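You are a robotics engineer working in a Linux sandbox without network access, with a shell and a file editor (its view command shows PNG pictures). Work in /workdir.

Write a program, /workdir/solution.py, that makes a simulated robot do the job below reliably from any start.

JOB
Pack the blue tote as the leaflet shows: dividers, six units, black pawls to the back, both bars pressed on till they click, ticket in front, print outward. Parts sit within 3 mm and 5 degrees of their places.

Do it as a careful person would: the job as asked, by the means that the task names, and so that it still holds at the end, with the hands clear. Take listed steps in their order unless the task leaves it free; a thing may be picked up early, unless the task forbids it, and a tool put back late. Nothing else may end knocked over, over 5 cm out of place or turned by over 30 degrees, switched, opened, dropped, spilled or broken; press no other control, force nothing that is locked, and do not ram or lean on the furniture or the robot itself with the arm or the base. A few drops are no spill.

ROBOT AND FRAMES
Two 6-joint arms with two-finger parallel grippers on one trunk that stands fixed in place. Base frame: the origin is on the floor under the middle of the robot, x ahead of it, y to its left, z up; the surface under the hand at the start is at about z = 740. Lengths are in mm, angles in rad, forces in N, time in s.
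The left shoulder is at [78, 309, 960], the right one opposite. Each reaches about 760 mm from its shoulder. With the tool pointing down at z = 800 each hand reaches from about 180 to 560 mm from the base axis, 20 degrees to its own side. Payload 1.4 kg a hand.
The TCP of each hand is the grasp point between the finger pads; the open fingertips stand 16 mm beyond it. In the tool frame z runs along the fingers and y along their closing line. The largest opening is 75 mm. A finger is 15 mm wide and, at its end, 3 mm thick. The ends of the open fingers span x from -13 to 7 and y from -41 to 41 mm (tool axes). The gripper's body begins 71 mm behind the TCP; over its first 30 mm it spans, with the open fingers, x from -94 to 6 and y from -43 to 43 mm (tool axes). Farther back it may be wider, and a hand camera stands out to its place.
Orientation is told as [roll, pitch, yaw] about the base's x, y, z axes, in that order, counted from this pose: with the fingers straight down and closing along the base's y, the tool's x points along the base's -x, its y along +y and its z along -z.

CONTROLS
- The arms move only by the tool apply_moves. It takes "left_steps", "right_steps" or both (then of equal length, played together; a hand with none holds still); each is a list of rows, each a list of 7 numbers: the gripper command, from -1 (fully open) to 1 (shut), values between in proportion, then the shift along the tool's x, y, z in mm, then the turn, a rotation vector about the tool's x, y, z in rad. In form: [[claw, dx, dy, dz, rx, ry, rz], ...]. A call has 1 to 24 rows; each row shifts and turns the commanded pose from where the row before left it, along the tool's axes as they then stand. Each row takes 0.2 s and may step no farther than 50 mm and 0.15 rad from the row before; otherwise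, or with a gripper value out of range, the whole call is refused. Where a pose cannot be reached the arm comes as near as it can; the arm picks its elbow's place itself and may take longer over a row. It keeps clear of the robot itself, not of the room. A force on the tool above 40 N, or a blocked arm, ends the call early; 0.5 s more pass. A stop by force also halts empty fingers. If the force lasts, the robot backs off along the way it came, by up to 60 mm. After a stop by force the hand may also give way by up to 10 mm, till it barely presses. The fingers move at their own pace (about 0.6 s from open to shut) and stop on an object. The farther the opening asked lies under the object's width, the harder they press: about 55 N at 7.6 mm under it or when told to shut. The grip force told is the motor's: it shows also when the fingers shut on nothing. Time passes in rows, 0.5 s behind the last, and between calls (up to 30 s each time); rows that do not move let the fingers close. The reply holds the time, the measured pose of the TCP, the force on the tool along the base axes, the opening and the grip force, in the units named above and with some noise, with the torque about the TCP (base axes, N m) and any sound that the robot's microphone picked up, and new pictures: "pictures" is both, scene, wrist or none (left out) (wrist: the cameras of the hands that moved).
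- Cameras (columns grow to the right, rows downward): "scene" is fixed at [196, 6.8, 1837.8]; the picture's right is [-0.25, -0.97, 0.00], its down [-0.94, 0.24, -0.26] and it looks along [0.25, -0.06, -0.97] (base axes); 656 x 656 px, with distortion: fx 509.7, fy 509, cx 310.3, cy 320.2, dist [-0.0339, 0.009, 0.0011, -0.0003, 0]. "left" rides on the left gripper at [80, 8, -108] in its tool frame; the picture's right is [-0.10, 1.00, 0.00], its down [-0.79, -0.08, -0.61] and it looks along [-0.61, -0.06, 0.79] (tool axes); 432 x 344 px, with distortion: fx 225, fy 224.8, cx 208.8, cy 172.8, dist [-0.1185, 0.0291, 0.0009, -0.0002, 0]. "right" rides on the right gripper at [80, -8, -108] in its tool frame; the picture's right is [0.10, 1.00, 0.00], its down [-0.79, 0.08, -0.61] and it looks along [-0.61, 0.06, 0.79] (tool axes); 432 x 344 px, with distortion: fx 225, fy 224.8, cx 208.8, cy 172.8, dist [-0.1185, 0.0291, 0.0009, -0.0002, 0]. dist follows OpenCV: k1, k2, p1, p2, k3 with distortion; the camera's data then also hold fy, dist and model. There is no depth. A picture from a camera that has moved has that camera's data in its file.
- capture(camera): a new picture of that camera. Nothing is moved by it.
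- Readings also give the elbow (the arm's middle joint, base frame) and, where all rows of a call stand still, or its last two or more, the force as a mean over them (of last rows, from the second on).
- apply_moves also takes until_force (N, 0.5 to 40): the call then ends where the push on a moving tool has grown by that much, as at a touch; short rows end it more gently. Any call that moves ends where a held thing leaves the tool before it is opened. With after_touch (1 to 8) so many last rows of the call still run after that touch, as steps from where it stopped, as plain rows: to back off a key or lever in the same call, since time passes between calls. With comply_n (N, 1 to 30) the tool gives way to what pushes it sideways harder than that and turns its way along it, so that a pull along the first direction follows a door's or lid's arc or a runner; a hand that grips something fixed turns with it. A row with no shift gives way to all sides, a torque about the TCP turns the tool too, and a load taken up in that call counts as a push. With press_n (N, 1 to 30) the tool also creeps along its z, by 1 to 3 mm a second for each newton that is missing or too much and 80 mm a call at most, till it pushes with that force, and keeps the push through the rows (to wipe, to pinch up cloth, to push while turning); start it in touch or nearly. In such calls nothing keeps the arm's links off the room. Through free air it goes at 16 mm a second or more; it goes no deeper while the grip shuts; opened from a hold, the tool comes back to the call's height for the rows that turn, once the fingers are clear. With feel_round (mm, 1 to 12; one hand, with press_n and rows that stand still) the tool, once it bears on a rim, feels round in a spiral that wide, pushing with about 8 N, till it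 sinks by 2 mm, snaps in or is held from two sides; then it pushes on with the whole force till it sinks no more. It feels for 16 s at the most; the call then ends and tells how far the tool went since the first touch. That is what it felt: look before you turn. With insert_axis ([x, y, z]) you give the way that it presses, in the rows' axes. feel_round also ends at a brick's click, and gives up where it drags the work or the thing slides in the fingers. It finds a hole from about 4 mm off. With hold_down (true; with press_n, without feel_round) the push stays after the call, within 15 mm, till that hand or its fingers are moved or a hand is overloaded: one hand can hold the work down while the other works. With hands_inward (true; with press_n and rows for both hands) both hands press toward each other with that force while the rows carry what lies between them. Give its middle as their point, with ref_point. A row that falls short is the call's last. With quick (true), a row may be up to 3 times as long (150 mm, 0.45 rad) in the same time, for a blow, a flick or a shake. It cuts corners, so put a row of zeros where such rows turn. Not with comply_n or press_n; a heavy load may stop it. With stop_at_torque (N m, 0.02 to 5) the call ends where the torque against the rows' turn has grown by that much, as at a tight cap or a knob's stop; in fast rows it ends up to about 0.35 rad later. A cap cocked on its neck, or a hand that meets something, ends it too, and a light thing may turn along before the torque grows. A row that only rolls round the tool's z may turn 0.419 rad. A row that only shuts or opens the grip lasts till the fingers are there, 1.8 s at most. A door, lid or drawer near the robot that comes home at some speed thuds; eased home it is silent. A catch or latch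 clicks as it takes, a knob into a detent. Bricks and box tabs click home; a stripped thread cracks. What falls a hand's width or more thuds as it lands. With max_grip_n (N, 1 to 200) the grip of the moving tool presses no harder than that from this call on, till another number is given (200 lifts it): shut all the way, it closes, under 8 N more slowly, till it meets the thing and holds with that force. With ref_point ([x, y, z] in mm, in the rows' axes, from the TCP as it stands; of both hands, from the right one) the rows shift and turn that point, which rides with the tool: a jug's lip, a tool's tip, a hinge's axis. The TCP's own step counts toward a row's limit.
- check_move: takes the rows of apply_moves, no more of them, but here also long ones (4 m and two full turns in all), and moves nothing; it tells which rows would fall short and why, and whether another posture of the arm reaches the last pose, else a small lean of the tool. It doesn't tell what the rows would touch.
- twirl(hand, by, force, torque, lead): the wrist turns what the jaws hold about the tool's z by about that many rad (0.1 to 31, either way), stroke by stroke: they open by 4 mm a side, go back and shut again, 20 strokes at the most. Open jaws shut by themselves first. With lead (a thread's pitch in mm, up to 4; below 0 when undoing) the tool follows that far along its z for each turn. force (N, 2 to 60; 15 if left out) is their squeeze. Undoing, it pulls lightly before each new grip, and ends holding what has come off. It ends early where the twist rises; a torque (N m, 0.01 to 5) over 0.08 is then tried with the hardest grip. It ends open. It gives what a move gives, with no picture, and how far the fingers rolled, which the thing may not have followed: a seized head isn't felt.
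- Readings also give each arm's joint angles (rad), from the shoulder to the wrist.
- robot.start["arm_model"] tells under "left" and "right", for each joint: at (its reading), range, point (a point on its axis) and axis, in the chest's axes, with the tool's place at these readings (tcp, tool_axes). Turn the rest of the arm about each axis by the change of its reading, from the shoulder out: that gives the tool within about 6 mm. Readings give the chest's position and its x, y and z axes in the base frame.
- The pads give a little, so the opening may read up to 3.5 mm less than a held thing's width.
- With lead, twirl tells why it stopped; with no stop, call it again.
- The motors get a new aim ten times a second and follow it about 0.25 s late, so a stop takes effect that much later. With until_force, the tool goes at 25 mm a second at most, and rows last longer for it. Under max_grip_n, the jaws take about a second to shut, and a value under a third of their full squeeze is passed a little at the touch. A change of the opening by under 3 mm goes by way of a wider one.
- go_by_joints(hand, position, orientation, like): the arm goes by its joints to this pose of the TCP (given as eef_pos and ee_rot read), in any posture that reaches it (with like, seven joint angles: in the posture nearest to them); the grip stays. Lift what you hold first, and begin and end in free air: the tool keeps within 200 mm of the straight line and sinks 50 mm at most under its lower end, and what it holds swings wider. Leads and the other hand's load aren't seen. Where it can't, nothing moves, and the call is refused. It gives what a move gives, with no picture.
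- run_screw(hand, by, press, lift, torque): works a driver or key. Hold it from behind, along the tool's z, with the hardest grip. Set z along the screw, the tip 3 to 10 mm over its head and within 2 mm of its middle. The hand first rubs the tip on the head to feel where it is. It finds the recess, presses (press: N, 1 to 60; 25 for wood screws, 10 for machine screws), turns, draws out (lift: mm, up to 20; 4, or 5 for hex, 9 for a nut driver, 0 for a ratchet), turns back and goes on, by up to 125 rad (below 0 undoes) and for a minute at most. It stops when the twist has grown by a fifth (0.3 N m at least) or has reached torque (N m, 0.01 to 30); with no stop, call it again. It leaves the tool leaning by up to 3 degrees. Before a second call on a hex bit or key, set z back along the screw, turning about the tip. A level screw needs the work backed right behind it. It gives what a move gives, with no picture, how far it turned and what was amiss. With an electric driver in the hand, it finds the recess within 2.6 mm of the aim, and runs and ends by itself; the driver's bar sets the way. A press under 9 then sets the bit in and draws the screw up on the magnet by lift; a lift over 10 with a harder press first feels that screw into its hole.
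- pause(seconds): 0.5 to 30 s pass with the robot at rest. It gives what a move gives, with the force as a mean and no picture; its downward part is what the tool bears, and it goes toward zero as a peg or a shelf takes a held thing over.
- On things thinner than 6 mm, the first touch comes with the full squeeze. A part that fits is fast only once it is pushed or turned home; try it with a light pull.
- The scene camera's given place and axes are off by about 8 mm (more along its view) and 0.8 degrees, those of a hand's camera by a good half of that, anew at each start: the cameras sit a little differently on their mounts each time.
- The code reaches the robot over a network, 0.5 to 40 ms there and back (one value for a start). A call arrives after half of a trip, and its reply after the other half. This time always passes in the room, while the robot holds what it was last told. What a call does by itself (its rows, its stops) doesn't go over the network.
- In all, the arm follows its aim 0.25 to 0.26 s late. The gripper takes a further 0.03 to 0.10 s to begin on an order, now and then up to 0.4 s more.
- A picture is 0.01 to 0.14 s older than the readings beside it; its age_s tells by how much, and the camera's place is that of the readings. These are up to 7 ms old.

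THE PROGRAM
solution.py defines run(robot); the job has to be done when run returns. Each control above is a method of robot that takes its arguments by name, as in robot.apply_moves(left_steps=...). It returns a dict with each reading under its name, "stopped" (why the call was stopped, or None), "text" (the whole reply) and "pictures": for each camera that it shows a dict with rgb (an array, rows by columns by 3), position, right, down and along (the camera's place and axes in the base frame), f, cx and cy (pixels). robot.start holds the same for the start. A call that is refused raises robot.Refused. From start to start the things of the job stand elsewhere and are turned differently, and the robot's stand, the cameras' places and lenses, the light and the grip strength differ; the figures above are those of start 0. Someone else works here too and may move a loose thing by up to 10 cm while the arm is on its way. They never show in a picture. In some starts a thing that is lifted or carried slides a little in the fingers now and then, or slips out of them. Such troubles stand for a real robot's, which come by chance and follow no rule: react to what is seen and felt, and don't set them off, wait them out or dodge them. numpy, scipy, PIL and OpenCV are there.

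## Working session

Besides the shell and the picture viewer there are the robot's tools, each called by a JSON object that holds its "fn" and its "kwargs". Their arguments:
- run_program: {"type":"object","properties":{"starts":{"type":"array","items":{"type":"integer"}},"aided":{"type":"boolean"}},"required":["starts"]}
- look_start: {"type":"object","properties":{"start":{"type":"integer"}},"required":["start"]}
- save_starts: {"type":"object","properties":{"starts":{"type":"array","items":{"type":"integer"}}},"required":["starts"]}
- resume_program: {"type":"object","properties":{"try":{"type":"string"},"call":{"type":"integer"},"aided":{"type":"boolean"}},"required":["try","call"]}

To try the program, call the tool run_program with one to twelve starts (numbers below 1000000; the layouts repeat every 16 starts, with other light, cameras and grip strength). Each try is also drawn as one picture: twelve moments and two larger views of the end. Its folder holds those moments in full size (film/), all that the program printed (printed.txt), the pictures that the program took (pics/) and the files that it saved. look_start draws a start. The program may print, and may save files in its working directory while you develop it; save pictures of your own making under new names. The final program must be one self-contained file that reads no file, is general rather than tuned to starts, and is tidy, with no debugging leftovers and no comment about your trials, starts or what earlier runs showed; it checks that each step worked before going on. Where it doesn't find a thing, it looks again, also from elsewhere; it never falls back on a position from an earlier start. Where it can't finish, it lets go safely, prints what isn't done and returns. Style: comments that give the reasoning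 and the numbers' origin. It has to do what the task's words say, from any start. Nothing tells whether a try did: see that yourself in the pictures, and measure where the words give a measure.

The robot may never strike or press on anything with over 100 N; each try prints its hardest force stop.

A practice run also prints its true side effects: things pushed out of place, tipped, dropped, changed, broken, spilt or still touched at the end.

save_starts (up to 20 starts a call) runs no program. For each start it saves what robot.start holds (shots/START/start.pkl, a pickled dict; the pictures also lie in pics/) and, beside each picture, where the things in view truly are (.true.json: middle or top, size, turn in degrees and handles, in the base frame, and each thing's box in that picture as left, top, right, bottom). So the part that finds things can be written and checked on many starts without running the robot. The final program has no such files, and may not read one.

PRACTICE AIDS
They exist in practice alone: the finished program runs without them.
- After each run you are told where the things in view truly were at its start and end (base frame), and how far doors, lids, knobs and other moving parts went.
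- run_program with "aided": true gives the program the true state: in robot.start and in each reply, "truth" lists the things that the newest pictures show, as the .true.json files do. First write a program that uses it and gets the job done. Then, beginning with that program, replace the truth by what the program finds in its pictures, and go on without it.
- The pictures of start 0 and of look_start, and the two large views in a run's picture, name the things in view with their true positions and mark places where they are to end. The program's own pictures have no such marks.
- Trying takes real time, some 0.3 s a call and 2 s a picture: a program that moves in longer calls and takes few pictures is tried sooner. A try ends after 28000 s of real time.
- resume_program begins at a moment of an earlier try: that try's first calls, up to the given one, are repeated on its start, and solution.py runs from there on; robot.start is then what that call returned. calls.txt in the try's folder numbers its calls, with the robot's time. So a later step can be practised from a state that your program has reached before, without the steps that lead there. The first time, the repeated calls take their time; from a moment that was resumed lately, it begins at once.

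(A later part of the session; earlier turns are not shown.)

```bash
cd /workdir; cat src/c_vision.py src/e_bench.py
```

```text
# ----------------------------------------------------------------------------
# Seeing: fit the shapes' edges to a picture and update the belief
# ----------------------------------------------------------------------------


class Thing:
    """A rigid thing that stands in the room or rides with a carrier: a hand or the tote."""

    def __init__(self, belief, name, shape):
        self.belief, self.name, self.shape = belief, name, shape
        self.block = belief.add(np.zeros(6))
        self.carrier, self.nominal = None, None

    def put(self, frame, sigmas, carrier=None):
        """Forget the pose and start from frame, given in the room. The sigmas (mm and rad)
        count along the carrier's axes."""
        self.carrier = carrier
        self.nominal = inv(carrier.locate()[0]) @ frame if carrier else frame
        self.belief.reset(self.block, np.array(sigmas, float))

    def unsettle(self, sigmas):
        """It may have shifted and turned by so much: in a hand, about the fingertips."""
        lever = self.nominal[:3, 3] - (0, 0, 8) if isinstance(self.carrier, Arm) else np.zeros(3)
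        spread = np.diag(np.array(sigmas, float))
        spread[:3, 3:] = np.cross(spread[3:, 3:], lever).T
        self.belief.cov[self.block, self.block] += spread @ spread.T

    def locate(self):
        parent, motion = self.carrier.locate() if self.carrier else (np.eye(4), None)
        return self.belief.frame(parent, motion, self.nominal, self.block)

    @property
    def frame(self):
        return self.locate()[0]


class View:
    """One picture with its lens, and a function that locates its camera."""

    hands = None  # (shape, frame) of the hands' parts, once the arms have moved on

    def __init__(self, picture, locate):
        self.image = picture["rgb"].astype(np.float32)
        self.focal = np.array([picture["f"], picture.get("fy", picture["f"])])
        self.centre = np.array([picture["cx"], picture["cy"]])
        self.dist = np.array(picture.get("dist", np.zeros(5)), float)
        self.locate = locate

    def pixels(self, local):
        """Pixels of points given in the camera's frame (OpenCV's lens model)."""
        x, y = np.moveaxis(local[..., :2] / np.maximum(local[..., 2:], 1e-3), -1, 0)
        k1, k2, p1, p2, k3 = self.dist
        r = np.minimum(x * x + y * y, 4.0)
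        gain = 1 + r * (k1 + r * (k2 + r * k3))
        bent = [x * gain + 2 * p1 * x * y + p2 * (r + 2 * x * x),
                y * gain + 2 * p2 * x * y + p1 * (r + 2 * y * y)]
        return np.stack(bent, -1) * self.focal + self.centre

    def project(self, points):
        return self.pixels(place(inv(self.locate()[0]), points))

    def inside(self, pixels, border=3):
        size = np.array(self.image.shape[1::-1])
        return ((pixels > border) & (pixels < size - 1 - border)).all(-1)

    def sample(self, pixels):
        maps = pixels.astype(np.float32).reshape(len(pixels), -1, 2)
        colours = cv2.remap(self.image, maps, None, cv2.INTER_CUBIC,
                            borderMode=cv2.BORDER_REPLICATE)
        return colours.reshape(pixels.shape[:-1] + (3,))


def camera_pose(picture):
    axes = np.array([picture["right"], picture["down"], picture["along"]], float).T
    return pose(picture["position"], Rotation.from_matrix(axes).as_matrix())


def trace_all(bodies, origin, rays):
    """Shape.trace over (shape, frame) pairs, with the table's wood under them all."""
    depth = np.where(rays[:, 2] < 0, (TABLE_Z - 1 - origin[2]) / (rays[:, 2] - 1e-9), np.inf)
    material = np.where(rays[:, 2] < 0, MATERIAL["wood"], MATERIAL["other"])
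    top, owner = np.zeros(len(rays), bool), np.full(len(rays), -1)
    for k, (shape, frame) in enumerate(bodies):
        hit = shape.trace(place(inv(frame), origin), rays @ frame[:3, :3])
        nearer = hit[0] < depth
        depth[nearer], material[nearer], top[nearer] = (part[nearer] for part in hit)
        owner[nearer] = k
    return depth, material, top, owner


STEP = 0.5  # px between the values of a profile across an edge


class Edges:
    """The visible edge samples of some things in one view, and the picture across each."""

    def __init__(self, view, things, hiding):
        self.view, self.things = view, things
        camera = view.locate()[0]
        origin = camera[:3, 3]
        frames = [thing.frame for thing in things]
        self.owner = np.concatenate([np.full(len(t.shape.points), k) for k, t in enumerate(things)])
        self.local = np.concatenate([t.shape.points for t in things])
        self.weights = np.concatenate([t.shape.weights for t in things])
        points = np.concatenate([place(f, t.shape.points) for f, t in zip(frames, things)])
        tangents = np.concatenate([t.shape.tangents @ f[:3, :3].T for f, t in zip(frames, things)])
        seen_from = place(inv(camera), points)
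        across = np.cross(unit_vectors(points - origin), tangents)
        # An edge that points nearly at the camera has no clear direction in the picture.
        keep = np.nonzero((seen_from[:, 2] > 25) & view.inside(view.pixels(seen_from))
                          & (np.linalg.norm(across, axis=1) > 0.25))[0]
        points, tangents = points[keep], tangents[keep]
        across = unit_vectors(across[keep]) * seen_from[keep, 2:] / view.focal[0]  # one pixel

        # What lies on the edge, and 1.5 and 3.5 px to each side of it?
        rays = np.concatenate([points + k * across for k in (-1.5, 0, 1.5, -3.5, 3.5)]) - origin
        bodies = [(t.shape, f) for t, f in zip(things, frames)] + hiding
        depth, material, top, body = (part.reshape(5, -1) for part in trace_all(bodies, origin, rays))
        ahead = (1 - depth) * np.linalg.norm(points - origin, axis=1)  # mm in front of the edge
        own = body == self.owner[keep]
        clear = (ahead[1] < 1.5) & ((ahead < 8) | own).all(0) & (own[0] | own[2])
        # A faint edge within one colour is drowned by a change of colour close by.
        clear &= (material[0] != material[2]) | (material[3:] == material[0]).all(0)
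        swap = (own[2] & ~own[0]) | (own[2] & (ahead[2] > ahead[0]))
        rows = np.arange(len(keep))
        inner, outer = np.where(swap, 2, 0), np.where(swap, 0, 2)
        self.choose_cues(material[inner, rows][clear], material[outer, rows][clear],
                         top[inner, rows][clear], top[outer, rows][clear])
        keep, points = keep[clear], points[clear]
        self.owner, self.local, self.weights = self.owner[keep], self.local[keep], self.weights[keep]
        self.pixels = view.project(points)
        self.along = unit_vectors(view.project(points + 0.1 * tangents[clear]) - self.pixels)
        outward = view.project(points + np.where(swap, -1, 1)[clear, None] * across[clear]) - self.pixels
        self.normal = unit_vectors(outward - self.along * (outward * self.along).sum(1, keepdims=True))

    def choose_cues(self, inner, outer, inner_top, outer_top):
        """Between unlike hues, use the colour mix that is blind to the shading of the inner
        side. Between like hues use brightness, with its sign where that is known."""
        a, b = unit_vectors(RGB[inner]), unit_vectors(RGB[outer])
        alike = (a * b).sum(1, keepdims=True)
        # Yellow is so bright that it is better told from the other side, in light or shade.
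        blind = np.where((inner == MATERIAL["yellow"])[:, None], b * alike - a, b - a * alike)
        self.by_hue = np.linalg.norm(blind, axis=1) > 0.15
        self.by_hue &= (inner != MATERIAL["black"]) & (outer != MATERIAL["black"])
        self.mix = np.where(self.by_hue[:, None], unit_vectors(blind), a)
        ratio = np.log(RGB[outer].sum(1) / RGB[inner].sum(1))
        lit_from_above = (inner == outer) * (1.0 * outer_top - inner_top)
        self.sign = np.where(self.by_hue, 1, np.where(abs(ratio) > 0.5, np.sign(ratio), lit_from_above))

    def predict(self):
        """Each sample's offset from where its profile was taken, and its slope by the unknowns."""
        camera, camera_motion = self.view.locate()
        back = inv(camera)
        offsets = np.zeros(len(self.owner))
        slopes = np.zeros((len(self.owner), camera_motion.shape[1]))
        for k, thing in enumerate(self.things):
            mine = self.owner == k
            frame, motion = thing.locate()
            points = place(frame, self.local[mine])
            probes = place(back, points + 0.05 * np.r_[np.zeros((1, 3)), np.eye(3)][:, None])
            across = ((self.view.pixels(probes) - self.pixels[mine]) * self.normal[mine]).sum(-1)
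            gradient = (across[1:] - across[0]).T / 0.05
            offsets[mine] = across[0]
            slopes[mine] = np.c_[gradient, np.cross(points, gradient)] @ (motion - camera_motion)
        return offsets, slopes

    def profiles(self, offsets):
        """At these offsets (px) across each edge: a score (0 to 1) of how much the place
        looks like the edge, and the plain gradient, whose peak gives its place."""
        middle = self.pixels[:, None] + offsets[:, None] * self.normal[:, None]
        colours = np.mean([self.view.sample(middle + k * self.along[:, None]) for k in (-1.2, 0, 1.2)], 0)
        channel = (colours * self.mix[:, None]).sum(-1)
        bright = np.linalg.norm(colours, axis=-1) + 30
        cue = np.where(self.by_hue[:, None], channel / bright / 0.04, np.log(bright) / 0.07)
        score, slope = (
            np.where(self.sign[:, None] == 0, abs(change), change * self.sign[:, None])
            for change in (gaussian_filter1d(values, 0.8 / STEP, order=1, mode="nearest") / STEP
                           for values in (cue, channel)))
        peak = np.zeros(score.shape, bool)
        peak[:, 1:-1] = (slope[:, 1:-1] >= slope[:, :-2]) & (slope[:, 1:-1] > slope[:, 2:])
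        return np.tanh(np.maximum(score, 0)) * (self.view.inside(middle, 1) & peak & (slope > 1.0)), slope


EDGE_SIGMA = 0.6  # px: with it a whole edge errs by 0.35 px, as rounded rims do
SURE = 0.65  # a rating; right fits find 0.7 to 0.9 of the edges, half-right ones under 0.6


class Fit:
    """One try to fit things to some views. The belief's mean is prior + root @ draw."""

    def __init__(self, belief, views, things, hiding, root, rng):
        prior = belief.mean.copy()
        self.things, self.draw, self.shares, self.rating = things, np.zeros(len(prior)), {}, 0.0
        for scale in (np.inf, 5.0, 0.0, 0.0):  # px; edges are chosen anew after each stage
            belief.mean = prior + root @ self.draw
            self.edges = [Edges(view, things, hiding(view)) for view in views]
            self.edges = [edges for edges in self.edges if len(edges.owner) >= 8]
            if not self.edges:
                self.shares = {}
                break
            self.owner, self.weights, self.by_hue = self.gather(lambda e: (e.owner, e.weights, e.by_hue))
            spread = self.gather(Edges.predict)[1] @ root
            doubt = np.percentile(np.linalg.norm(spread, axis=1), 90)
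            if scale == np.inf:
                self.doubt = doubt
            if scale and doubt > 0.8:
                self.measure(min(3.5 * min(doubt, scale) + 2, 110))
                axes = np.linalg.svd(spread, full_matrices=False)[2][:6 * len(things)]
                self.draw += axes.T @ self.search(spread @ axes.T, axes @ self.draw, scale, rng)
            else:
                self.measure(4)
            for width in (3.0, 2.0, 2.0, 1.4, 1.4) if scale else (1.4, 1.2, 1.0):
                belief.mean = prior + root @ self.draw
                self.refine(root, width)
            if doubt <= 0.8 and scale < np.inf:
                break
        belief.mean = prior

    def gather(self, function):
        """The arrays that function gives for each view's edges, joined."""
        return [np.concatenate(arrays) for arrays in zip(*map(function, self.edges))]

    def measure(self, reach):
        self.offsets = np.arange(-np.ceil(reach) - 3, np.ceil(reach) + 3.1, STEP)
        self.score, self.slope = self.gather(lambda edges: edges.profiles(self.offsets))

    def match(self, expected, width):
        """The best edge near each expected offset, and its score."""
        nearness = np.exp(-0.5 * ((self.offsets - expected[:, None]) / width) ** 2)
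        best = np.clip((self.score * nearness).argmax(1), 1, len(self.offsets) - 2)
        rows = np.arange(len(best))
        before, at, after = (self.slope[rows, best + k] for k in (-1, 0, 1))
        fraction = np.clip(0.5 * (before - after) / np.minimum(before - 2 * at + after, -1e-6), -1, 1)
        return self.offsets[best] + STEP * fraction, self.score[rows, best]

    def search(self, spread, centre, scale, rng):
        """The likeliest draw from the prior, sought within some scale of the draw centre,
        at which the profiles were taken. spread turns draws into offsets (px).

        Annealing: draws are rated on blurred scores, and the best are shaken and
        rated again on sharper ones.
        """
        size = np.sqrt(np.mean(spread**2, 0))
        steps = rng.normal(size=(900, len(size))) * np.minimum(1.2, scale / (size + 1e-9))
        steps[0] = 0
        worth = np.where(self.by_hue, 1.0, 0.5) * np.sqrt(self.weights)
        worth *= 60 / worth.sum()  # a full match outweighs any draw that the prior allows
        blur = max(min(size.max(), scale) / 4, 1.0)
        while True:
            cells = blur / STEP
            scores = gaussian_filter1d(maximum_filter1d(self.score, 2 * int(cells) + 1), cells * 0.6)
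            index = np.rint((steps @ spread.T - self.offsets[0]) / STEP).astype(int)
            rating = scores[np.arange(len(scores)), np.clip(index, 0, len(self.offsets) - 1)] @ worth
            best = steps[np.argsort(0.5 * ((centre + steps) ** 2).sum(1) - rating)[:45]]
            if blur < 0.6:
                return best[0]
            shake = np.minimum(blur / (size + 1e-9), 0.6) * rng.normal(size=(855, len(size)))
            steps = np.r_[best, np.repeat(best, 19, 0) + shake * rng.uniform(0.3, 1.2, (855, 1))]
            blur *= 0.75

    def refine(self, root, width):
        """A robust Gauss-Newton step toward the edges found within width (px)."""
        expected, slopes = self.gather(Edges.predict)
        found, score = self.match(expected, width)
        spread, miss = slopes @ root, found - expected
        weights = self.weights * score / EDGE_SIGMA**2 / (1 + (miss / (0.6 * width)) ** 2) ** 2
        self.normal = np.eye(len(self.draw)) + spread.T @ (spread * weights[:, None])
        self.draw = np.linalg.solve(self.normal, spread.T @ (weights * (miss + spread @ self.draw)))
        self.good = (abs(miss) < 1.0) & (score > 0.3)
        self.shares = {}
        for k, thing in enumerate(self.things):
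            mine = self.owner == k
            if mine.sum() >= 8:
                self.shares[thing] = np.average(self.good[mine], weights=self.weights[mine])
        # A few edges may fit by chance, so some are counted as missed in any case.
        self.rating = self.good @ self.weights / (self.weights.sum() + 5) - self.draw @ self.draw / 300


def observe(belief, views, things, hiding, accept):
    """Update the belief from some views, and give the best fit, with the share of edges found
    of each thing that is in view. Nothing changes unless all of those reach the share accept.

    hiding(view) lists the (shape, frame) pairs of all else that may cover an edge.
    """
    rng = np.random.default_rng(0)
    values, vectors = np.linalg.eigh(belief.cov)
    root = vectors * np.sqrt(np.maximum(values, 0))
    fits = [Fit(belief, views, things, hiding, root, rng)]
    while len(fits) < 4 and fits[-1].shares and fits[-1].rating < SURE and fits[0].doubt > 2:
        fits.append(Fit(belief, views, things, hiding, root, rng))
    best = max(fits, key=lambda fit: fit.rating)
    if best.shares and min(best.shares.values()) >= accept:
        belief.mean = belief.mean + root @ best.draw
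        belief.cov = root @ np.linalg.solve(best.normal, root.T)
    return best


def sweep(view, shape, height, centre, radius, yaws, bodies):
    """Coarse search for an upright shape whose frame lies at this height: its likeness (up
    to 1) and frame at the best few places within radius of centre, the best first.

    The picture is flattened onto the plane of the shape's middle and correlated with
    a rendering of the shape at centre, among the other bodies.
    """
    origin, cell = view.locate()[0][:3, 3], 2.0
    middle = np.r_[centre[:2], height + (shape.low[2] + shape.high[2]) / 2]
    size = np.linalg.norm(np.maximum(-shape.low, shape.high)[:2]) + 12
    half, extra = int(size / cell), int(radius / cell)
    steps = cell * np.arange(-half - extra, half + extra + 1)
    points = middle + np.stack(np.meshgrid(steps, steps, [0.0], indexing="ij"), -1)[:, :, 0]
    pixels = view.project(points)
    ground = np.sqrt(np.maximum(view.sample(pixels), 0))  # the root tames highlights
    rays = points[extra:-extra, extra:-extra].reshape(-1, 3) - origin
    likeness = []
    for yaw in yaws:
        _, material, top, owner = trace_all([(shape, flat(*centre[:2], height, yaw))] + bodies, origin, rays)
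        colours = np.sqrt(RGB[material] * np.where(top | (owner < 0), 1.0, 0.6)[:, None])
        template = cv2.GaussianBlur(colours.reshape(2 * half + 1, -1, 3).astype(np.float32), (0, 0), 0.8)
        mask = cv2.dilate((owner == 0).reshape(2 * half + 1, -1).astype(np.uint8), np.ones((11, 11)))
        likeness.append(cv2.matchTemplate(ground, template, cv2.TM_CCOEFF_NORMED, mask=mask))
    likeness = np.nan_to_num(np.array(likeness), posinf=0) * view.inside(pixels[half:-half, half:-half])
    best = likeness.max(0)
    apart = int(min(shape.high[:2] - shape.low[:2]) / cell) | 1
    peaks = np.argwhere((best == cv2.dilate(best, np.ones((apart, apart)))) & (best > 0))
    peaks = sorted(peaks, key=lambda peak: -best[tuple(peak)])[:12]
    return [(best[i, j], flat(*(centre[:2] + cell * (np.array([i, j]) - extra)), height,
                              yaws[likeness[:, i, j].argmax()])) for i, j in peaks]


# ----------------------------------------------------------------------------
# The bench: what stands where, looking at it, and moving clear of it
# ----------------------------------------------------------------------------

TUCKED = np.array([0.0, 0.0, 1.75, 1.25, np.pi / 2, 0.0])  # hand high, near the shoulder
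PARK_SWING = -0.9  # rad outward: the arm then hides nothing from the scene camera


class Bench(Rig):
    def __init__(self, robot):
        super().__init__(robot)
        self.left, self.right = self.arms["left"], self.arms["right"]
        self.scene_error = self.belief.add([5, 5, 10, 0.011, 0.011, 0.011])
        self.things = []
        self.shares, self.fit = {}, None  # of the last look: the edges found of each thing

    def add(self, kind, *arguments):
        self.things.append(kind(self.belief, *arguments))
        return self.things[-1]

    def located(self, but=()):
        return [thing for thing in self.things if thing.nominal is not None and thing not in but]

    def other(self, arm):
        return self.right if arm is self.left else self.left

    def picture(self, arm=None):
        """A new view from this arm's camera, or from the scene camera."""
        name = arm.name if arm else "scene"
        picture = self.robot.capture(camera=name)["pictures"][name]
        if arm:
            return arm.view(picture)
        return View(picture, lambda: self.belief.frame(np.eye(4), None, camera_pose(picture), self.scene_error))

    def bodies(self, but=(), hands=None):
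        parts = [part for arm in self.arms.values() for part in arm.parts if part not in but and not hands]
        return [(thing.shape, thing.frame) for thing in self.located(but) + parts] + (hands or [])

    def freeze(self, view, anchor):
        """Tie a view to a thing that it shows, so that it still serves after the arms have moved."""
        offset, view.hands = inv(anchor.frame) @ view.locate()[0], self.bodies(self.things)
        view.locate = lambda: (anchor.frame @ offset, anchor.locate()[1])
        return view

    def see(self, views, needed, helpers=(), accept=0.55):
        """Fit things to some views; true if all that are needed were found. The helpers pin
        the camera down, and are left out where they do not fit."""
        things, self.shares = [*needed, *helpers], {}
        while things:
            self.fit = observe(self.belief, views, things, lambda view: self.bodies(things, view.hands), accept)
            shares = self.fit.shares
            self.shares.update(shares)
            poor = [thing for thing, share in shares.items() if share < accept]
            if not poor:
                return bool(shares) and all(thing in shares for thing in needed)
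            if all(thing in needed for thing in poor):
                break
            things = [thing for thing in things if thing in needed or thing not in poor]
        return False

    def gap(self, points, but=(), far=40.0):
        """The least distance of these points from the table and the things, up to far."""
        least = min(far, points[:, 2].min() - TABLE_Z)
        for thing in self.located(but):
            if not isinstance(thing.carrier, Arm):
                local = place(inv(thing.frame), points)
                local = local[((local > thing.shape.low - least) & (local < thing.shape.high + least)).all(1)]
                if len(local):
                    least = min(least, thing.shape.distance(local).min())
        return least

    def arm_gap(self, arm, joints, other_joints=None):
        """The distance between the two arms."""
        other = self.other(arm)
        mine, radii = arm.balls(joints)
        theirs, other_radii = other.balls(other.joints if other_joints is None else other_joints)
        return (np.linalg.norm(mine[:, None] - theirs, axis=-1) - radii[:, None] - other_radii).min()

    def clearance(self, arm, joints):
        """The least distance of the arm, and of what it holds, from everything else."""
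        tool = arm.locate(joints)[0]
        points = place(tool, arm.outline(max(arm.opening, arm.asked_opening)))
        if arm.held:
            load = place(tool @ inv(arm.tool) @ arm.held.frame, arm.held.shape.outline)
            centres, radii = self.other(arm).balls(self.other(arm).joints)
            if (np.linalg.norm(load[::10, None] - centres, axis=-1) < radii + 10).any():
                return 0.0
            points = np.r_[points, load]
        links = arm.balls(joints)[0][6:14]
        return min(self.gap(points), self.gap(links, far=80.0) - 40, self.arm_gap(arm, joints))

    def route(self, arm, goal):
        """Corners in joint space of a clear way to goal: straight, or with the ends drawn in."""
        start = arm.joints
        needed = min(18.0, self.clearance(arm, start) - 2, self.clearance(arm, goal) - 2)
        draws = sorted(itertools.product((0, 0.15, 0.35, 0.65, 1), repeat=2), key=sum)
        for shares in draws:
            tucked = [np.r_[end[0], end[1:4] + share * (TUCKED - end)[1:4], end[4:]]
                      for end, share in zip((start, goal), shares) if share]
            corners = [start, *tucked, goal]
            if all(self.clearance(arm, joints) >= needed for joints in joint_path(corners, 0.07)):
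                return corners
        return None

    def go(self, arm, goal):
        """Travel to these joint angles; the other arm makes room if it must."""
        corners = self.route(arm, goal) if self.arm_gap(arm, goal) > 15 else None
        if not corners and self.park(self.other(arm)):
            corners = self.route(arm, goal)
        if not corners:
            raise Trouble(f"the {arm.name} arm has no clear way")
        if arm.adrift:
            arm.rehome()
        if abs(goal - arm.joints).max() > 0.02:
            arm.follow(joint_path(corners, 0.1))

    def travel(self, arm, tool):
        self.go(arm, arm.joints_for(tool))

    def park(self, arm):
        """True if the arm had to move."""
        goal = np.r_[PARK_SWING, TUCKED[1:]]
        corners = abs(arm.joints - goal).max() > 0.1 and self.route(arm, goal)
        if corners:
            arm.follow(joint_path(corners, 0.1))
        return bool(corners)

    def vantage(self, arm, target, yaw, distance, lean=0.0):
        """A clear tool pose, near this yaw and lean, that shows target just short of the
        fingertips (24 degrees off the tool's z; the tips are at 31)."""
        aim = arm.mount[:3, 3] + distance * np.array([-np.sin(24 * DEG), 0, np.cos(24 * DEG)])
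        changes = itertools.product(np.arange(-90, 91, 15) * DEG, np.arange(-20, 61, 10) * DEG)
        for turn, more in sorted(changes, key=lambda change: np.hypot(change[0], 1.5 * change[1])):
            axes = hand_axes(yaw + turn, lean + more)
            tool = pose(target - axes @ aim, axes)
            if arm.margin(tool) > 0.02 and self.gap(place(tool, arm.outline(OPEN))) > 22:
                return tool
        return None

    def view_from(self, arm, target, yaw, distance, lean=0.0):
        tool = self.vantage(arm, target, yaw, distance, lean)
        if tool is None:
            return None
        self.travel(arm, tool)
        return self.picture(arm)
```

```bash
cd /workdir; cat src/e_parts.py src/f_find.py
```

```text
# ----------------------------------------------------------------------------
# The parts, and the ways to grip them
# ----------------------------------------------------------------------------

LEANS = np.arange(-30, 61, 5) * DEG
TIP = np.array([0.0, 0.0, 16.5])  # the middle of the fingertips' ends, 13 mm wide


def grip_at(x, y, lowest, yaw, lean):
    """A tool pose with the fingertips' ends at x, y, their lower corner at this height."""
    axes = hand_axes(yaw, lean)
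    return pose((x, y, lowest + 6.5 * abs(np.sin(lean))) - axes @ TIP, axes)


class Part(Thing):
    """grips are tool poses in the part's frame, each with its cost. width is what the
    fingers close on, opening what they come down with."""

    just_found = False  # by a search, which sees more than the look before a grip

    def set_grips(self, rated, width, opening):
        self.costs, self.grips = (np.array(column) for column in zip(*rated))
        self.width, self.opening = width, opening

    def lose(self):
        """Its pose is unknown from now on; last_seen is where to start looking."""
        self.last_seen = self.frame
        if isinstance(self.carrier, Arm):
            self.carrier.held = None
        self.carrier = self.nominal = None

    def keys(self, arm):
        """The points that have to hit their places, in the frame of the tool that holds it."""
        return place(inv(arm.tool) @ self.frame, self.tips)

    def take(self, arm):
        """From now on it rides in this hand, squared up and centred by the fingers."""
        self.taken_from = self.frame
        held = inv(arm.tool) @ self.frame
        held = pose(TIP, rot(self.squaring(held[:3, :3]))) @ pose(-TIP) @ held
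        held[1, 3] = 0.0
        self.put(arm.tool @ held, [0.7, 0.25, 0.7, 0.006, 0.008, 0.006], arm)
        arm.held = self


class Strip(Part):
    """A divider, bar or ticket: pinched across, with the fingertips at one of these depths
    below its top. A shallow grip lets the hand lean farther, and so reach farther."""

    spin = 0.03  # the flat pads leave it no turn about the fingers

    def __init__(self, belief, name, shape, depths):
        super().__init__(belief, name, shape)
        end, half, top = shape.high
        self.tips = np.array([(s * min(end, SOCKET_X), 0, shape.low[2]) for s in (1, -1)])
        rated = []
        for x, yaw, lean, depth in itertools.product(np.arange(-110, 111, 10.0), (0, np.pi), LEANS, depths):
            middle = x - depth * np.tan(lean) * np.cos(yaw) / 2  # of what the pads cover
            if abs(middle) < end - 18:
                rated.append(((middle / 55) ** 2 + (lean / 0.6) ** 2 + (1.5 - 1.5 * depth / depths[0]),
                              grip_at(x, 0, top - depth, yaw, lean)))
        self.set_grips(rated, 2 * half, 2 * half + 12)

    def squaring(self, axes):
        return np.cross(axes[:, 1], (0, np.sign(axes[1, 1]), 0))


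class Unit(Part):
    """Gripped by its tube from any side; low on it, unless the pawl's cup is in the way."""

    spin = 1.0  # the round tube can roll between the pads

    def __init__(self, belief):
        super().__init__(belief, "unit", unit_shape())
        self.tips = np.c_[ring(0, 0, 25, 3), np.zeros(3)]
        rated = []
        for lowest, yaw, lean in itertools.product((33.0, 39.5), np.arange(0, 360, 10) * DEG, LEANS):
            beyond = 9 * np.sin(lean) - 2  # so that the tube's axis crosses the pads
            rated.append(((lowest - 33) / 13 + (lean / 0.6) ** 2,
                          grip_at(beyond * np.cos(yaw), beyond * np.sin(yaw), lowest, yaw, lean)))
        self.set_grips(rated, 2 * TUBE_RADIUS, 2 * TUBE_RADIUS + 16)

    def squaring(self, axes):
        return np.cross(axes[:, 2], axes[:, 2] * (1, 0, 1))


# ----------------------------------------------------------------------------
# Finding the things
# ----------------------------------------------------------------------------

BENCH_MIDDLE = np.array([500.0, 0.0])  # of what both arms reach
RACK_VIEWS = [(-30, 0, 0), (10, 80, 10), (10, 35, 10)]


def standing(shift, turn):
    """Sigmas of a thing that stands on something level."""
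    return np.array([shift, shift, 0.3, 0.002, 0.002, turn])


class Survey(Bench):
    def __init__(self, robot):
        super().__init__(robot)
        self.tote, self.rack = self.add(Thing, "tote", tote_shape()), self.add(Thing, "rack", rack_shape())
        self.leaflet = self.add(Thing, "leaflet", leaflet_shape())
        self.long = self.add(Strip, "long divider", divider_shape(LONG), (22, 16, 11))
        self.shorts = [self.add(Strip, "short divider", divider_shape(SHORT), (22, 16, 11)) for _ in range(2)]
        self.units = [self.add(Unit) for _ in range(6)]
        self.bars = [self.add(Strip, "bar", bar_shape(), (9.5,)) for _ in range(2)]
        self.ticket = self.add(Strip, "ticket", ticket_shape(), (20,))
        self.tote_lost = False

    def survey(self):
        for name, arm in self.arms.items():
            self.see([arm.view(self.robot.start["pictures"][name])], arm.parts)
        overview = self.find_tote()
        self.expect_rack()
        self.see([overview], [self.tote], self.bars)  # the yellow bars give the rack roughly
        self.calibrate(self.left)
        self.find_units()
        self.park(self.left)
        self.calibrate(self.right)
        self.find_rack_parts()

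    def looks(self, centre):
        """Views of the bench round centre, from ever other places. The scene camera's comes
        first, unless it stands so low that the things hide each other."""
        if self.robot.start["pictures"]["scene"]["along"][2] < -0.7:
            for arm in sorted(self.arms.values(), key=lambda arm: -arm.side * arm.tool[1, 3]):
                self.park(arm)
            yield self.picture()
        for x, y, yaw in ((0, 0, 0), (110, 0, 20), (-110, 0, -20), (0, 200, 0), (0, -200, 0), (0, 0, 60)):
            target = np.r_[centre[:2] + (x, y), TABLE_Z + 20]
            arm = self.left if target[1] > -50 else self.right
            view = self.view_from(arm, target, yaw * arm.side * DEG, 360, 5 * DEG)
            if view:
                if self.tote.nominal is not None:
                    self.see([view], [], [self.tote])
                yield view

    def find_tote(self):
        for view in self.looks(BENCH_MIDDLE):
            for likeness, frame in sweep(view, self.tote.shape, TABLE_Z, BENCH_MIDDLE, 280,
                                         np.arange(-24, 25, 6) * DEG, [])[:2]:
                before, nominal = self.belief.copy(), self.tote.nominal
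                self.tote.put(frame, standing(25, 0.05))
                if likeness > 0.25 and self.see([view], [self.tote]):
                    return view
                self.belief.restore(before)
                self.tote.nominal = nominal
        raise Trouble("the tote was not found")

    def expect_rack(self):
        """Rack and leaflet belong to the packing station, as the tote's place does."""
        station = flat(*self.tote.frame[:2, 3], TABLE_Z)
        self.leaflet.put(station, np.zeros(6))
        self.rack.put(shifted(station, (*RACK_FROM_TOTE, 0)), standing(15, 0.02))
        on_rack = [(self.long, 0, LONG_ROW, RACK_TOP, 0), (self.ticket, *TICKET_CLIP, RACK_TOP, np.pi / 2)]
        on_rack += [(bar, 0, row, RACK_TOP, 0) for bar, row in zip(self.bars, BAR_ROWS)]
        for thing, *at in on_rack:
            thing.put(self.rack.frame @ flat(*at), standing(3, 0.015), self.rack)

    def calibrate(self, arm):
        """Views of the tote in unlike postures tell how the arm departs from its readings."""
        good = 0
        for yaw, lean, distance in ((0, 10, 290), (-55, 15, 260), (45, 15, 260), (0, 35, 260),
                                    (-30, 0, 300), (20, 25, 300), (-80, 20, 260)):
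            target = place(self.tote.frame, (-20, 30 * arm.side, 40))
            view = self.view_from(arm, target, yaw * arm.side * DEG, distance, lean * DEG)
            if view and self.see([view], [self.tote], accept=0.65):
                self.see([view], arm.parts)
                good += 1
            if good == 4:
                return
        if good < 2:
            raise Trouble(f"the {arm.name} hand's camera does not find the tote")

    def find_rack_parts(self):
        """A view along the dividers tells their rows, those from the side how far along they
        stand. A short one may stand anywhere between the long one and the rack's edge."""
        views = []
        for x, yaw, lean in RACK_VIEWS:
            view = self.view_from(self.right, place(self.rack.frame, (x, 45, 50)), yaw * DEG, 250, lean * DEG)
            if view:
                self.rack.unsettle(standing(2, 0.004))
                self.see([view], [], [self.rack, self.tote, self.long, self.ticket, *self.bars])
                views.append(self.freeze(view, self.rack))
        places = [self.rack.frame @ flat(SHORT_X - 8, y, RACK_TOP) for y in np.arange(16, 100, 7)]
        for short in self.shorts + self.shorts[:1]:  # the first once more, as the second hides it
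            short.last_seen = places[len(places) // 2]
            self.choose(views, short, places, [12, 4, 0.3, 0.004, 0.002, 0.035], self.rack)

    def choose(self, views, thing, frames, sigmas, carrier=None):
        """Of several guesses, keep the one that ends best on the views' edges, but not on those
        of another thing."""
        before, ends = self.belief.copy(), []
        for frame in frames:
            thing.put(frame, sigmas, carrier)
            if all(self.stands_alone(thing) and self.see(views, [thing], accept=0.5) for _ in range(2)):
                ends.append((self.fit.rating, thing.nominal, self.belief.copy()))
            self.belief.restore(before)
        _, thing.nominal, state = max(ends, key=lambda end: end[0], default=(0, None, before))
        self.belief.restore(state)
        return bool(ends)

    def stands_alone(self, thing):
        return self.gap(place(thing.frame, [(0, 0, thing.shape.high[2] - 2)]), [thing]) > 6

    def find_units(self, centre=None):
        """Give each unit that is not located one of the likely places."""
        lost = [unit for unit in self.units if unit.nominal is None]
        shape = self.units[0].shape
        centre = place(self.tote.frame, (50, 290, 0)) if centre is None else centre
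        for view in self.looks(centre):
            for likeness, frame in sweep(view, shape, TABLE_Z, centre, 280, np.arange(8) * 45 * DEG, []):
                if lost and likeness > 0.45 and self.gap(place(frame, [(0, 0, 45)])) > 30:
                    for likeness, frame in sweep(view, shape, TABLE_Z, frame[:3, 3], 14, np.arange(24) * 15 * DEG, [])[:1]:
                        lost[0].put(frame, standing(4, 0.12))
                        if likeness > 0.62:
                            self.see([view], lost[:1])
                            lost.pop(0).unsettle(standing(2, 0.03))
                        else:
                            lost[0].nominal = None
            if not lost:
                return
        raise Trouble("a unit was not found")

    def find_lost(self):
        if self.tote_lost:
            self.find_tote()
        for part in self.things:
            if part.nominal is None:
                self.search(part)
                part.just_found = True

    def close_views(self, target):
        """Views of a place from two or three sides."""
        arm, views = self.left if target[1] > self.tote.frame[1, 3] - 50 else self.right, []
        for yaw in (10, -65, 50):
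            view = self.view_from(arm, target, yaw * arm.side * DEG, 270, 5 * DEG)
            if view:
                self.see([view], [], [self.tote, self.rack])
                views.append(self.freeze(view, self.tote))
        return views

    def search(self, part):
        middle = place(part.last_seen, (part.shape.low + part.shape.high) / 2)
        if self.choose(self.close_views(middle), part, [part.last_seen], [5, 5, 1, 0.02, 0.02, 0.05]):
            return
        if part in self.units:
            return self.find_units(part.last_seen[:3, 3])
        raise Trouble(f"the {part.name} was not found")
```

```bash
cd /workdir; cat src/g_hands.py src/h_job.py
```

```text
# ----------------------------------------------------------------------------
# Picking parts up and setting them down
# ----------------------------------------------------------------------------

RISE = 78.0  # mm: lifts a part from the tote's floor, or from the rack, clear of everything


def raised(frame, height):
    return shifted(frame, height * UP)


class Relief:
    """A height map with 1 mm cells round a place: it tests many grips at once, each with
    its way down from above."""

    HALF = 300

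    def __init__(self, centre, bodies):
        self.corner = centre[:2] - self.HALF
        self.heights = np.full((2 * self.HALF,) * 2, TABLE_Z, np.float32)
        solids = [place(frame, corners) for shape, frame in bodies for corners in shape.corners]
        for points in sorted(solids, key=lambda points: points[:, 2].max()):
            outline = cv2.convexHull(np.rint(points[:, :2] - self.corner).astype(np.int32))
            cv2.fillConvexPoly(self.heights, outline, points[:, 2].max())

    def clears(self, tools, points, beside, above):
        """For each tool pose, whether its points keep these distances (mm)."""
        disc = cv2.getStructuringElement(cv2.MORPH_ELLIPSE, (2 * beside + 1,) * 2)
        placed = points @ tools[:, :3, :3].transpose(0, 2, 1) + tools[:, None, :3, 3]
        x, y = np.clip(placed[..., :2] - self.corner + 0.5, 0, 2 * self.HALF - 1).astype(int).T
        return (placed[..., 2].T > cv2.dilate(self.heights, disc)[y, x] + above).all(0)


class Hands(Survey):
    def rate(self, arm, part, frame):
        """Each grip's cost with the part at frame: low where the joints have room, infinite
        out of reach or where the hand does not fit. The fingers are better known than the
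        camera, so they may pass closer."""
        tools = frame @ part.grips
        margin = np.minimum(arm.margin(tools), arm.margin(pose(RISE * UP) @ tools))
        good = margin > 0.02
        if good.any():
            others = [(thing.shape, thing.frame) for thing in self.located([part])]
            relief = Relief(frame[:3, 3], others + [(part.shape, frame)])
            good[good] = relief.clears(tools[good], arm.outline(part.opening, (1, -1)), 3, 2)
            good[good] = relief.clears(tools[good], arm.outline(0, (0,)), 8, 8)
        return np.where(good, (part.costs + 0.12 / (abs(margin) + 0.05)) / 2, np.inf)

    def confirm(self, arm, part, shift):
        """Look whether a part that stands free is still where it was, give or take shift (mm).
        A divider is seen edge on from here, and shows only some of its edges."""
        part.unsettle(standing(shift, shift / 100))
        self.tote.unsettle(standing(0.5, 0.002))
        view = self.picture(arm)
        return self.see([view], [part], [self.tote, self.rack], 0.5) or (
            part.width < 6 and self.see([view], [part], accept=0.4))

    def pick(self, arm, part, grip):
        arm.set_opening(OPEN)
        self.travel(arm, raised(part.frame @ grip, RISE))
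        seen = self.confirm(arm, part, 2.5) or part.just_found
        part.just_found = False
        if seen:
            arm.set_opening(part.opening)
            arm.move(raised(part.frame @ grip, 34))
            seen = self.confirm(arm, part, 0.7) or self.shares.get(part, 1) > 0.25
        if not seen:
            part.lose()
            raise Trouble(f"the {part.name} is not where it was")
        arm.move(arm.hovering(part.frame @ grip, 5), 8)
        arm.aim(part.frame @ grip, TIP[None], 1.2)
        arm.land(part.frame @ grip, TIP[None], 0)
        arm.set_opening(0)
        part.take(arm)
        arm.check_grip()
        arm.move(raised(arm.tool, RISE), 12)

    def watch(self, arm, tool, target, yaw):
        """Have the other hand's camera look at target from the side, clear of this tool pose."""
        watcher, joints = self.other(arm), arm.joints_for(tool)
        for distance in (230, 260, 300, 340, 380, 420):
            vantage = self.vantage(watcher, target, yaw, distance, 30 * DEG)
            if vantage is not None and self.arm_gap(watcher, watcher.joints_for(vantage), joints) > 35:
                self.travel(watcher, vantage)
                return [watcher, arm]
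        return [arm]

    def track(self, thing, views, sigmas, factors, accept=0.6):
        """Find a thing anew that may have moved by sigmas, or else by some factors of that.
        True if one of the views shows it, None if it is hidden from all."""
        for factor in factors:
            before, shares = self.belief.copy(), []
            thing.unsettle(factor * sigmas)
            for view in views:
                self.see([view], [thing], accept=accept)
                shares += self.shares.values()
            if not shares or max(shares) >= accept:
                return True if shares else None
            self.belief.restore(before)
        return False

    def check_tote(self, views):
        """The tote is light: a part that jams can drag it along. If it is missed again just after
        a search has found it, that is put down to the view."""
        missed = self.track(self.tote, views, standing(0.7, 0.003), (1, 6, 30), 0.55) is False
        self.tote_lost = missed and not self.tote_lost
        if self.tote_lost:
            raise Trouble("the tote is not where it was")

    def look_at_load(self, arm, cameras, slide):
        """The load may have slid by so many mm in the fingers, and turned by as many degrees.
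        Where it does not show, but the opening tells of it, it is taken to sit as before."""
        part, views = arm.held, [self.picture(camera) for camera in cameras]
        self.check_tote(views)
        sigmas = slide * np.array([1, 0.03, 1, 0.03 * DEG, DEG, part.spin * DEG])
        found = self.track(part, views, sigmas, (1, 3))
        if found is False and part.width < 6:
            raise Trouble(f"the {part.name} is not seen in the hand")
        return found

    def target(self, arm, goal, height=0.0):
        """The tool's pose that has its load this high over goal, which is in the tote's frame."""
        return arm.tool_for(raised(self.tote.frame @ goal, height))

    def misfit(self, part, goal):
        """How far each of the part's tips is from its place, along the tote's axes."""
        return place(inv(self.tote.frame) @ part.frame, part.tips) - place(goal, part.tips)

    def approach(self, arm, goal, hover, beyond, cameras, aside=np.eye(4)):
        """Land the load at goal from a hover so many mm over it, or over a place aside of it."""
        part, lane = arm.held, aside @ goal
        height = max(25, TOTE_RIM + 20 - place(goal, part.tips)[0, 2])
        self.travel(arm, self.target(arm, lane, height))
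        if not self.look_at_load(arm, cameras, 3.0) and cameras == [arm]:
            cameras = self.watch(arm, arm.tool, part.frame[:3, 3], 70 * DEG * arm.side)
            self.look_at_load(arm, cameras, 3.0)
        if height > hover + 20 and not self.lower(arm, lane, hover + 15, 20, 1.6):
            self.back_out(arm, lane, height)
        arm.move(arm.hovering(self.target(arm, lane), hover), 10)
        self.look_at_load(arm, cameras, 1.0)
        arm.aim(self.target(arm, goal), part.keys(arm), 0.6)
        arm.land(self.target(arm, goal), part.keys(arm), beyond)

    def lower(self, arm, goal, end, stroke, slack):
        """Bring the load down to end (mm over goal) in strokes, each begun within slack of the
        line; false if it is stopped. The arm is so soft that a stroke against a stop leans on
        it with only 0.4 N per mm."""
        while True:
            misfit = self.misfit(arm.held, goal)
            if abs(misfit[:, :2]).max() > slack:
                arm.move(self.target(arm, goal, misfit[:, 2].mean()), trust=3.5)
            height = self.misfit(arm.held, goal)[:, 2].mean() - stroke
            height = end if height < end + stroke / 5 else height
            arm.move(self.target(arm, goal, height), max(4, stroke / 3), trust=3.5)
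            if self.misfit(arm.held, goal)[:, 2].mean() > height + 2.7 + 0.3 * stroke:
                return False
            if height == end:
                return True

    def back_out(self, arm, goal, height):
        """Give up this try, and draw the load straight up till it is that high over goal."""
        arm.move(raised(arm.tool, height - self.misfit(arm.held, goal)[:, 2].min()), 8, trust=0)
        raise Trouble(f"the {arm.held.name} does not go in")

    def release(self, arm, frame, sigmas, carrier):
        """Let go of the load, which is then expected at frame, and rise clear of it."""
        part, arm.held = arm.held, None
        part.put(frame, sigmas, carrier)
        arm.relax()
        arm.set_opening(part.opening)
        arm.move(raised(arm.tool, 55), 12)
        arm.set_opening(OPEN)

    def press(self, point, forces):
        """Press on a point (tote's frame) with shut fingertips, harder step by step; true if
        something snapped. The hand that can stand most upright does it, as a leaning wrist
        gives way."""
        options = []
        for arm, yaw, lean in itertools.product(self.arms.values(), (-25, 0, 25), LEANS[LEANS >= 0]):
            tool = grip_at(*place(self.tote.frame, point), yaw * DEG, lean)
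            margin = arm.margin(np.array([tool, raised(tool, 40)])).min()
            if margin > 0.05:
                options.append((lean + 0.06 / margin + abs(yaw) / 500, arm, inv(self.tote.frame) @ tool))
        _, arm, tool = min(options, key=lambda option: option[0])
        arm.set_opening(0)
        self.travel(arm, raised(self.tote.frame @ tool, 40))
        self.check_tote([self.picture(arm)])
        arm.move(arm.hovering(self.tote.frame @ tool, 7), 12)
        arm.aim(self.tote.frame @ tool, TIP[None], 1.2)
        arm.land(self.tote.frame @ tool, TIP[None], 3)
        for force in forces:
            if not self.snapped():
                arm.push(place(arm.tool, TIP), force)
        arm.relax()
        arm.move(raised(arm.tool, 40), trust=0)
        arm.set_opening(OPEN)
        self.tote.unsettle(standing(2, 0.01))
        return self.snapped()

    def snapped(self):
        return "snap" in self.heard or "click" in self.heard


# ----------------------------------------------------------------------------
# The job
# ----------------------------------------------------------------------------

HALF_TURN = flat(0, 0, 0, np.pi)

# A strip's places in the tote's frame, as the leaflet shows them, and the way there: the
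# height at which it is about to meet its guides, the hover over that, how far it then goes
# in short strokes, the side from which the other hand watches, and how far (mm) it is held
# toward the wall behind it.
Seat = collections.namedtuple("Seat", "places entry hover gentle watch_yaw snug")


def either_way(frame):
    return [frame, frame @ HALF_TURN]


# A divider's corners are cut off over 14 mm, and wedge in the tote if pushed beside the slots.
LONG_SEAT = Seat(either_way(flat(0, 0, FLOOR, np.pi / 2)), SLOT_TOP + 2, 10, 26, 40 * DEG, 0)
SHORT_SEATS = [Seat(either_way(flat(0, y, FLOOR)), SLOT_TOP + 2, 10, 26, 75 * DEG, 0) for y in (SLOT_Y, -SLOT_Y)]
BAR_SEATS = [Seat(either_way(flat(0, y, TOTE_RIM)), TOTE_RIM + PIN_LENGTH - 1, 7, 0, 80 * DEG, 0)
             for y in (SOCKET_Y, -SOCKET_Y)]
# The pocket ends 9 mm under the rim, so the tote's wall can guide the ticket into it.
TICKET_SEAT = Seat([flat(-108.5, 0, 14, np.pi / 2)], POCKET_TOP + 5, 1, 15, 20 * DEG, 1.6)
SEATED = 3.8  # mm over its place: the cameras see a seated strip 1 to 2 mm high
# Cells that are hard to reach come first, while the others can still serve as stopovers.
CELLS = [flat(52.5 * x, 88.9 * y, FLOOR) for x, y in ((1, -1), (-1, -1), (1, 0), (1, 1), (-1, 0), (-1, 1))]
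TUBE_IN_CELL = pose((3.8, 0, 0))  # a unit sits in the middle of its cell, its tube a little behind
# Where an insertion has failed, the next aims lie round the first (mm along and across).
AIM_OFFSETS = [(0, 0), (0, 0), (1.2, 0), (-1.2, 0), (0, 1.2), (0, -1.2)]
TRIES = 8


class Job(Hands):
    def __init__(self, robot):
        super().__init__(robot)
        self.packed = {}  # part: its place in the tote's frame
        self.spots = []  # places on the table where units have stood

    def holder(self, part):
        return part.carrier if isinstance(part.carrier, Arm) else None

    def persist(self, step, *arguments):
        """Repeat a step until it says that it is done."""
        trouble = Trouble("a part does not stay in its place")
        for attempt in range(TRIES):
            try:
                if step(attempt, *arguments):
                    return
            except Trouble as error:
                trouble = error
                self.recover(error)
        raise trouble

    def recover(self, error):
        for arm in self.arms.values():
            if self.clearance(arm, arm.joints) < 12:
                if not arm.held and arm.asked_opening == 0:
                    arm.set_opening(arm.opening + 12)
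                arm.move(raised(arm.tool, 50), 10, trust=0)
        self.find_lost()

    def fetch(self, parts, places):
        """Take up whichever of these parts goes best to one of the places; give that place."""
        frames = [self.tote.frame @ goal for goal in places]
        for part in parts:
            arm = self.holder(part)
            if arm:
                return arm, max(places, key=lambda goal: arm.margin(self.target(arm, goal)))
        options = []
        for arm, part in itertools.product(self.arms.values(), parts):
            here = self.rate(arm, part, part.frame)
            for goal, frame in zip(places, frames):
                costs = here + self.rate(arm, part, frame) if np.isfinite(here).any() else here
                options.append((costs.min(), arm, part, part.grips[costs.argmin()], goal))
        cost, arm, part, grip, goal = min(options, key=lambda option: option[0])
        if cost == np.inf:
            raise Trouble(f"no grip takes the {part.name} to its place")
        self.pick(arm, part, grip)
        return arm, goal

    def insert(self, attempt, parts, seat):
        """Thread one of these parts into its guides and let go; true if it then sits there."""
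        arm, goal = self.fetch([part for part in parts if part not in self.packed], seat.places)
        part, entry = arm.held, seat.entry - goal[2, 3]
        cameras = self.watch(arm, self.target(arm, goal, entry), place(self.tote.frame @ goal, (0, 0, entry)),
                             (seat.watch_yaw + (0, -15, 10)[attempt % 3] * DEG) * arm.side)
        aim = goal @ pose((*AIM_OFFSETS[attempt % len(AIM_OFFSETS)], 0))
        self.heard = ""
        self.approach(arm, raised(pose((seat.snug / 2, 0, 0)) @ aim, entry), seat.hover, 1, cameras,
                      pose((-2 * seat.snug, 0, 0)))
        aim = pose((seat.snug, 0, 0)) @ aim
        if not seat.gentle or self.lower(arm, aim, entry - seat.gentle, 5 + attempt / 2, 0.8):
            self.lower(arm, aim, -5, 14, 1.4)
        self.look_at_load(arm, cameras, 1.5)
        if self.misfit(part, goal)[:, 2].max() >= SEATED:
            self.back_out(arm, goal, entry + 25)
        self.release(arm, self.tote.frame @ goal, np.zeros(6), self.tote)
        views = [self.picture(camera) for camera in cameras]
        self.check_tote(views)
        if not self.track(part, views, np.array([0.8, 0.8, 2, 0.02, 0.02, 0.005]), (1,), 0.55):
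            part.lose()
            self.find_lost()
        return self.accept(part, goal, abs(self.misfit(part, goal)).max() < SEATED)

    def accept(self, part, goal, sits):
        if sits:
            self.packed[part] = goal
            part.put(part.frame, standing(0.5, 0.003), self.tote)
        return sits

    def latch_bar(self, attempt, goal):
        """Both pins snap together, at some 15 N; pressing on one end does nothing."""
        return self.snapped() or self.press(place(goal, (0, 0, BAR_HEIGHT)), (8, 12, 16, 20, 24))

    def stopovers(self, unit):
        """Free places to turn a unit at, or to leave it for the other hand."""
        frames = [self.tote.frame @ cell @ turn @ TUBE_IN_CELL for cell in CELLS for turn in (np.eye(4), HALF_TURN)]
        frames += [flat(*spot, TABLE_Z, yaw) for spot in self.spots for yaw in np.arange(8) * 45 * DEG]
        outline = unit.shape.outline[unit.shape.outline[:, 2] < UNIT_BODY + 1][::4]
        return [frame for frame in frames if self.gap(place(frame, outline), [unit], 8) > 3.5]

    def next_leg(self, unit, goal, stopovers):
        """The first leg of the cheapest way to goal: its cost in all, arm, grip and end.
        A leg costs as much as an awkward grip."""
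        frames, arms = [goal, unit.frame, *stopovers], list(self.arms.values())
        rates = np.array([[self.rate(arm, unit, frame) for frame in frames] for arm in arms])
        legs = np.array([(rates + rates[:, [k]]).min((0, 2)) for k in range(len(frames))]) + 2.5
        remaining = np.r_[0, np.full(len(frames) - 1, np.inf)]
        for _ in range(2):
            remaining = np.minimum(remaining, (legs + remaining).min(1))
        end = (legs[1] + remaining).argmin()
        side, grip = np.unravel_index((rates[:, 1] + rates[:, end]).argmin(), rates[:, 1].shape)
        return legs[1, end] + remaining[end], arms[side], unit.grips[grip], frames[end]

    def put_unit(self, attempt, goal):
        """One leg on a unit's way to goal; true once it stands there."""
        loose = [unit for unit in self.units if unit not in self.packed]
        unit = next((unit for unit in loose if self.holder(unit)), None)
        if not unit:
            frame = self.tote.frame @ goal
            inside = [unit for unit in loose if np.linalg.norm((unit.frame - frame)[:2, 3]) < 30]
            plans = [(*self.next_leg(unit, frame, []), unit) for unit in inside or loose]
            if min(plan[0] for plan in plans) > 6:
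                nearest = sorted(inside or loose, key=lambda unit: np.linalg.norm(unit.frame[:2, 3] - (300, frame[1, 3])))
                plans += [(*self.next_leg(unit, frame, self.stopovers(unit)), unit) for unit in nearest[:1]]
            cost, arm, grip, end, unit = min(plans, key=lambda plan: plan[0])
            if cost == np.inf:
                raise Trouble("no grip takes a unit to its cell")
            self.leg_end = inv(self.tote.frame) @ end
            self.pick(arm, unit, grip)
        arm, end = self.holder(unit), self.leg_end
        self.approach(arm, end, 5, 3.5, [arm])
        if self.misfit(unit, end)[:, 2].max() > 7:
            self.back_out(arm, end, RISE)
        in_tote = abs(end[1, 3]) < TOTE_Y
        self.release(arm, self.tote.frame @ end, standing(1.5, 0.03), self.tote if in_tote else None)
        if not self.see([self.picture(arm)], [unit], [self.tote]):
            unit.lose()
            self.find_lost()
        return self.accept(unit, goal, self.unit_sits(unit, goal))

    def unit_sits(self, unit, goal):
        """The task allows 3 mm and 5 degrees; the rest is left for the camera's error."""
        error = inv(self.tote.frame @ goal) @ unit.frame
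        return np.linalg.norm(error[:2, 3]) < 2.0 and np.linalg.norm(rotvec(error[:3, :3])) < 3 * DEG

    def pack(self):
        self.survey()
        self.find_lost()
        self.spots = [unit.frame[:2, 3] for unit in self.located() if unit in self.units]
        self.persist(self.insert, [self.long], LONG_SEAT)
        for seat in SHORT_SEATS:
            self.persist(self.insert, self.shorts, seat)
        for cell in CELLS:
            self.persist(self.put_unit, cell @ TUBE_IN_CELL)
        for seat in BAR_SEATS:
            self.persist(self.insert, self.bars, seat)
            self.persist(self.latch_bar, seat.places[0])
        self.persist(self.insert, [self.ticket], TICKET_SEAT)

    def let_go(self):
        """Stand what the hands still hold where it came from, and get clear of everything."""
        for arm in self.arms.values():
            with contextlib.suppress(Trouble):
                if arm.held:
                    goal = inv(self.tote.frame) @ arm.held.taken_from
                    self.travel(arm, self.target(arm, goal, RISE))
                    self.lower(arm, goal, -2, 10, 1.4)
            with contextlib.suppress(Trouble):
                if arm.held:
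                    self.release(arm, arm.held.frame, np.zeros(6), None)
                self.park(arm)

    def undone(self):
        names = [part.name for part in self.things if isinstance(part, Part) and part not in self.packed]
        return [f"{count} x {name}" for name, count in collections.Counter(names).items()]


def run(robot):
    job = Job(robot)
    try:
        job.pack()
    except (Trouble, robot.Refused) as trouble:
        print(f"Not finished, because {trouble}. Not packed: {', '.join(job.undone()) or 'nothing'}.")
    job.let_go()
```

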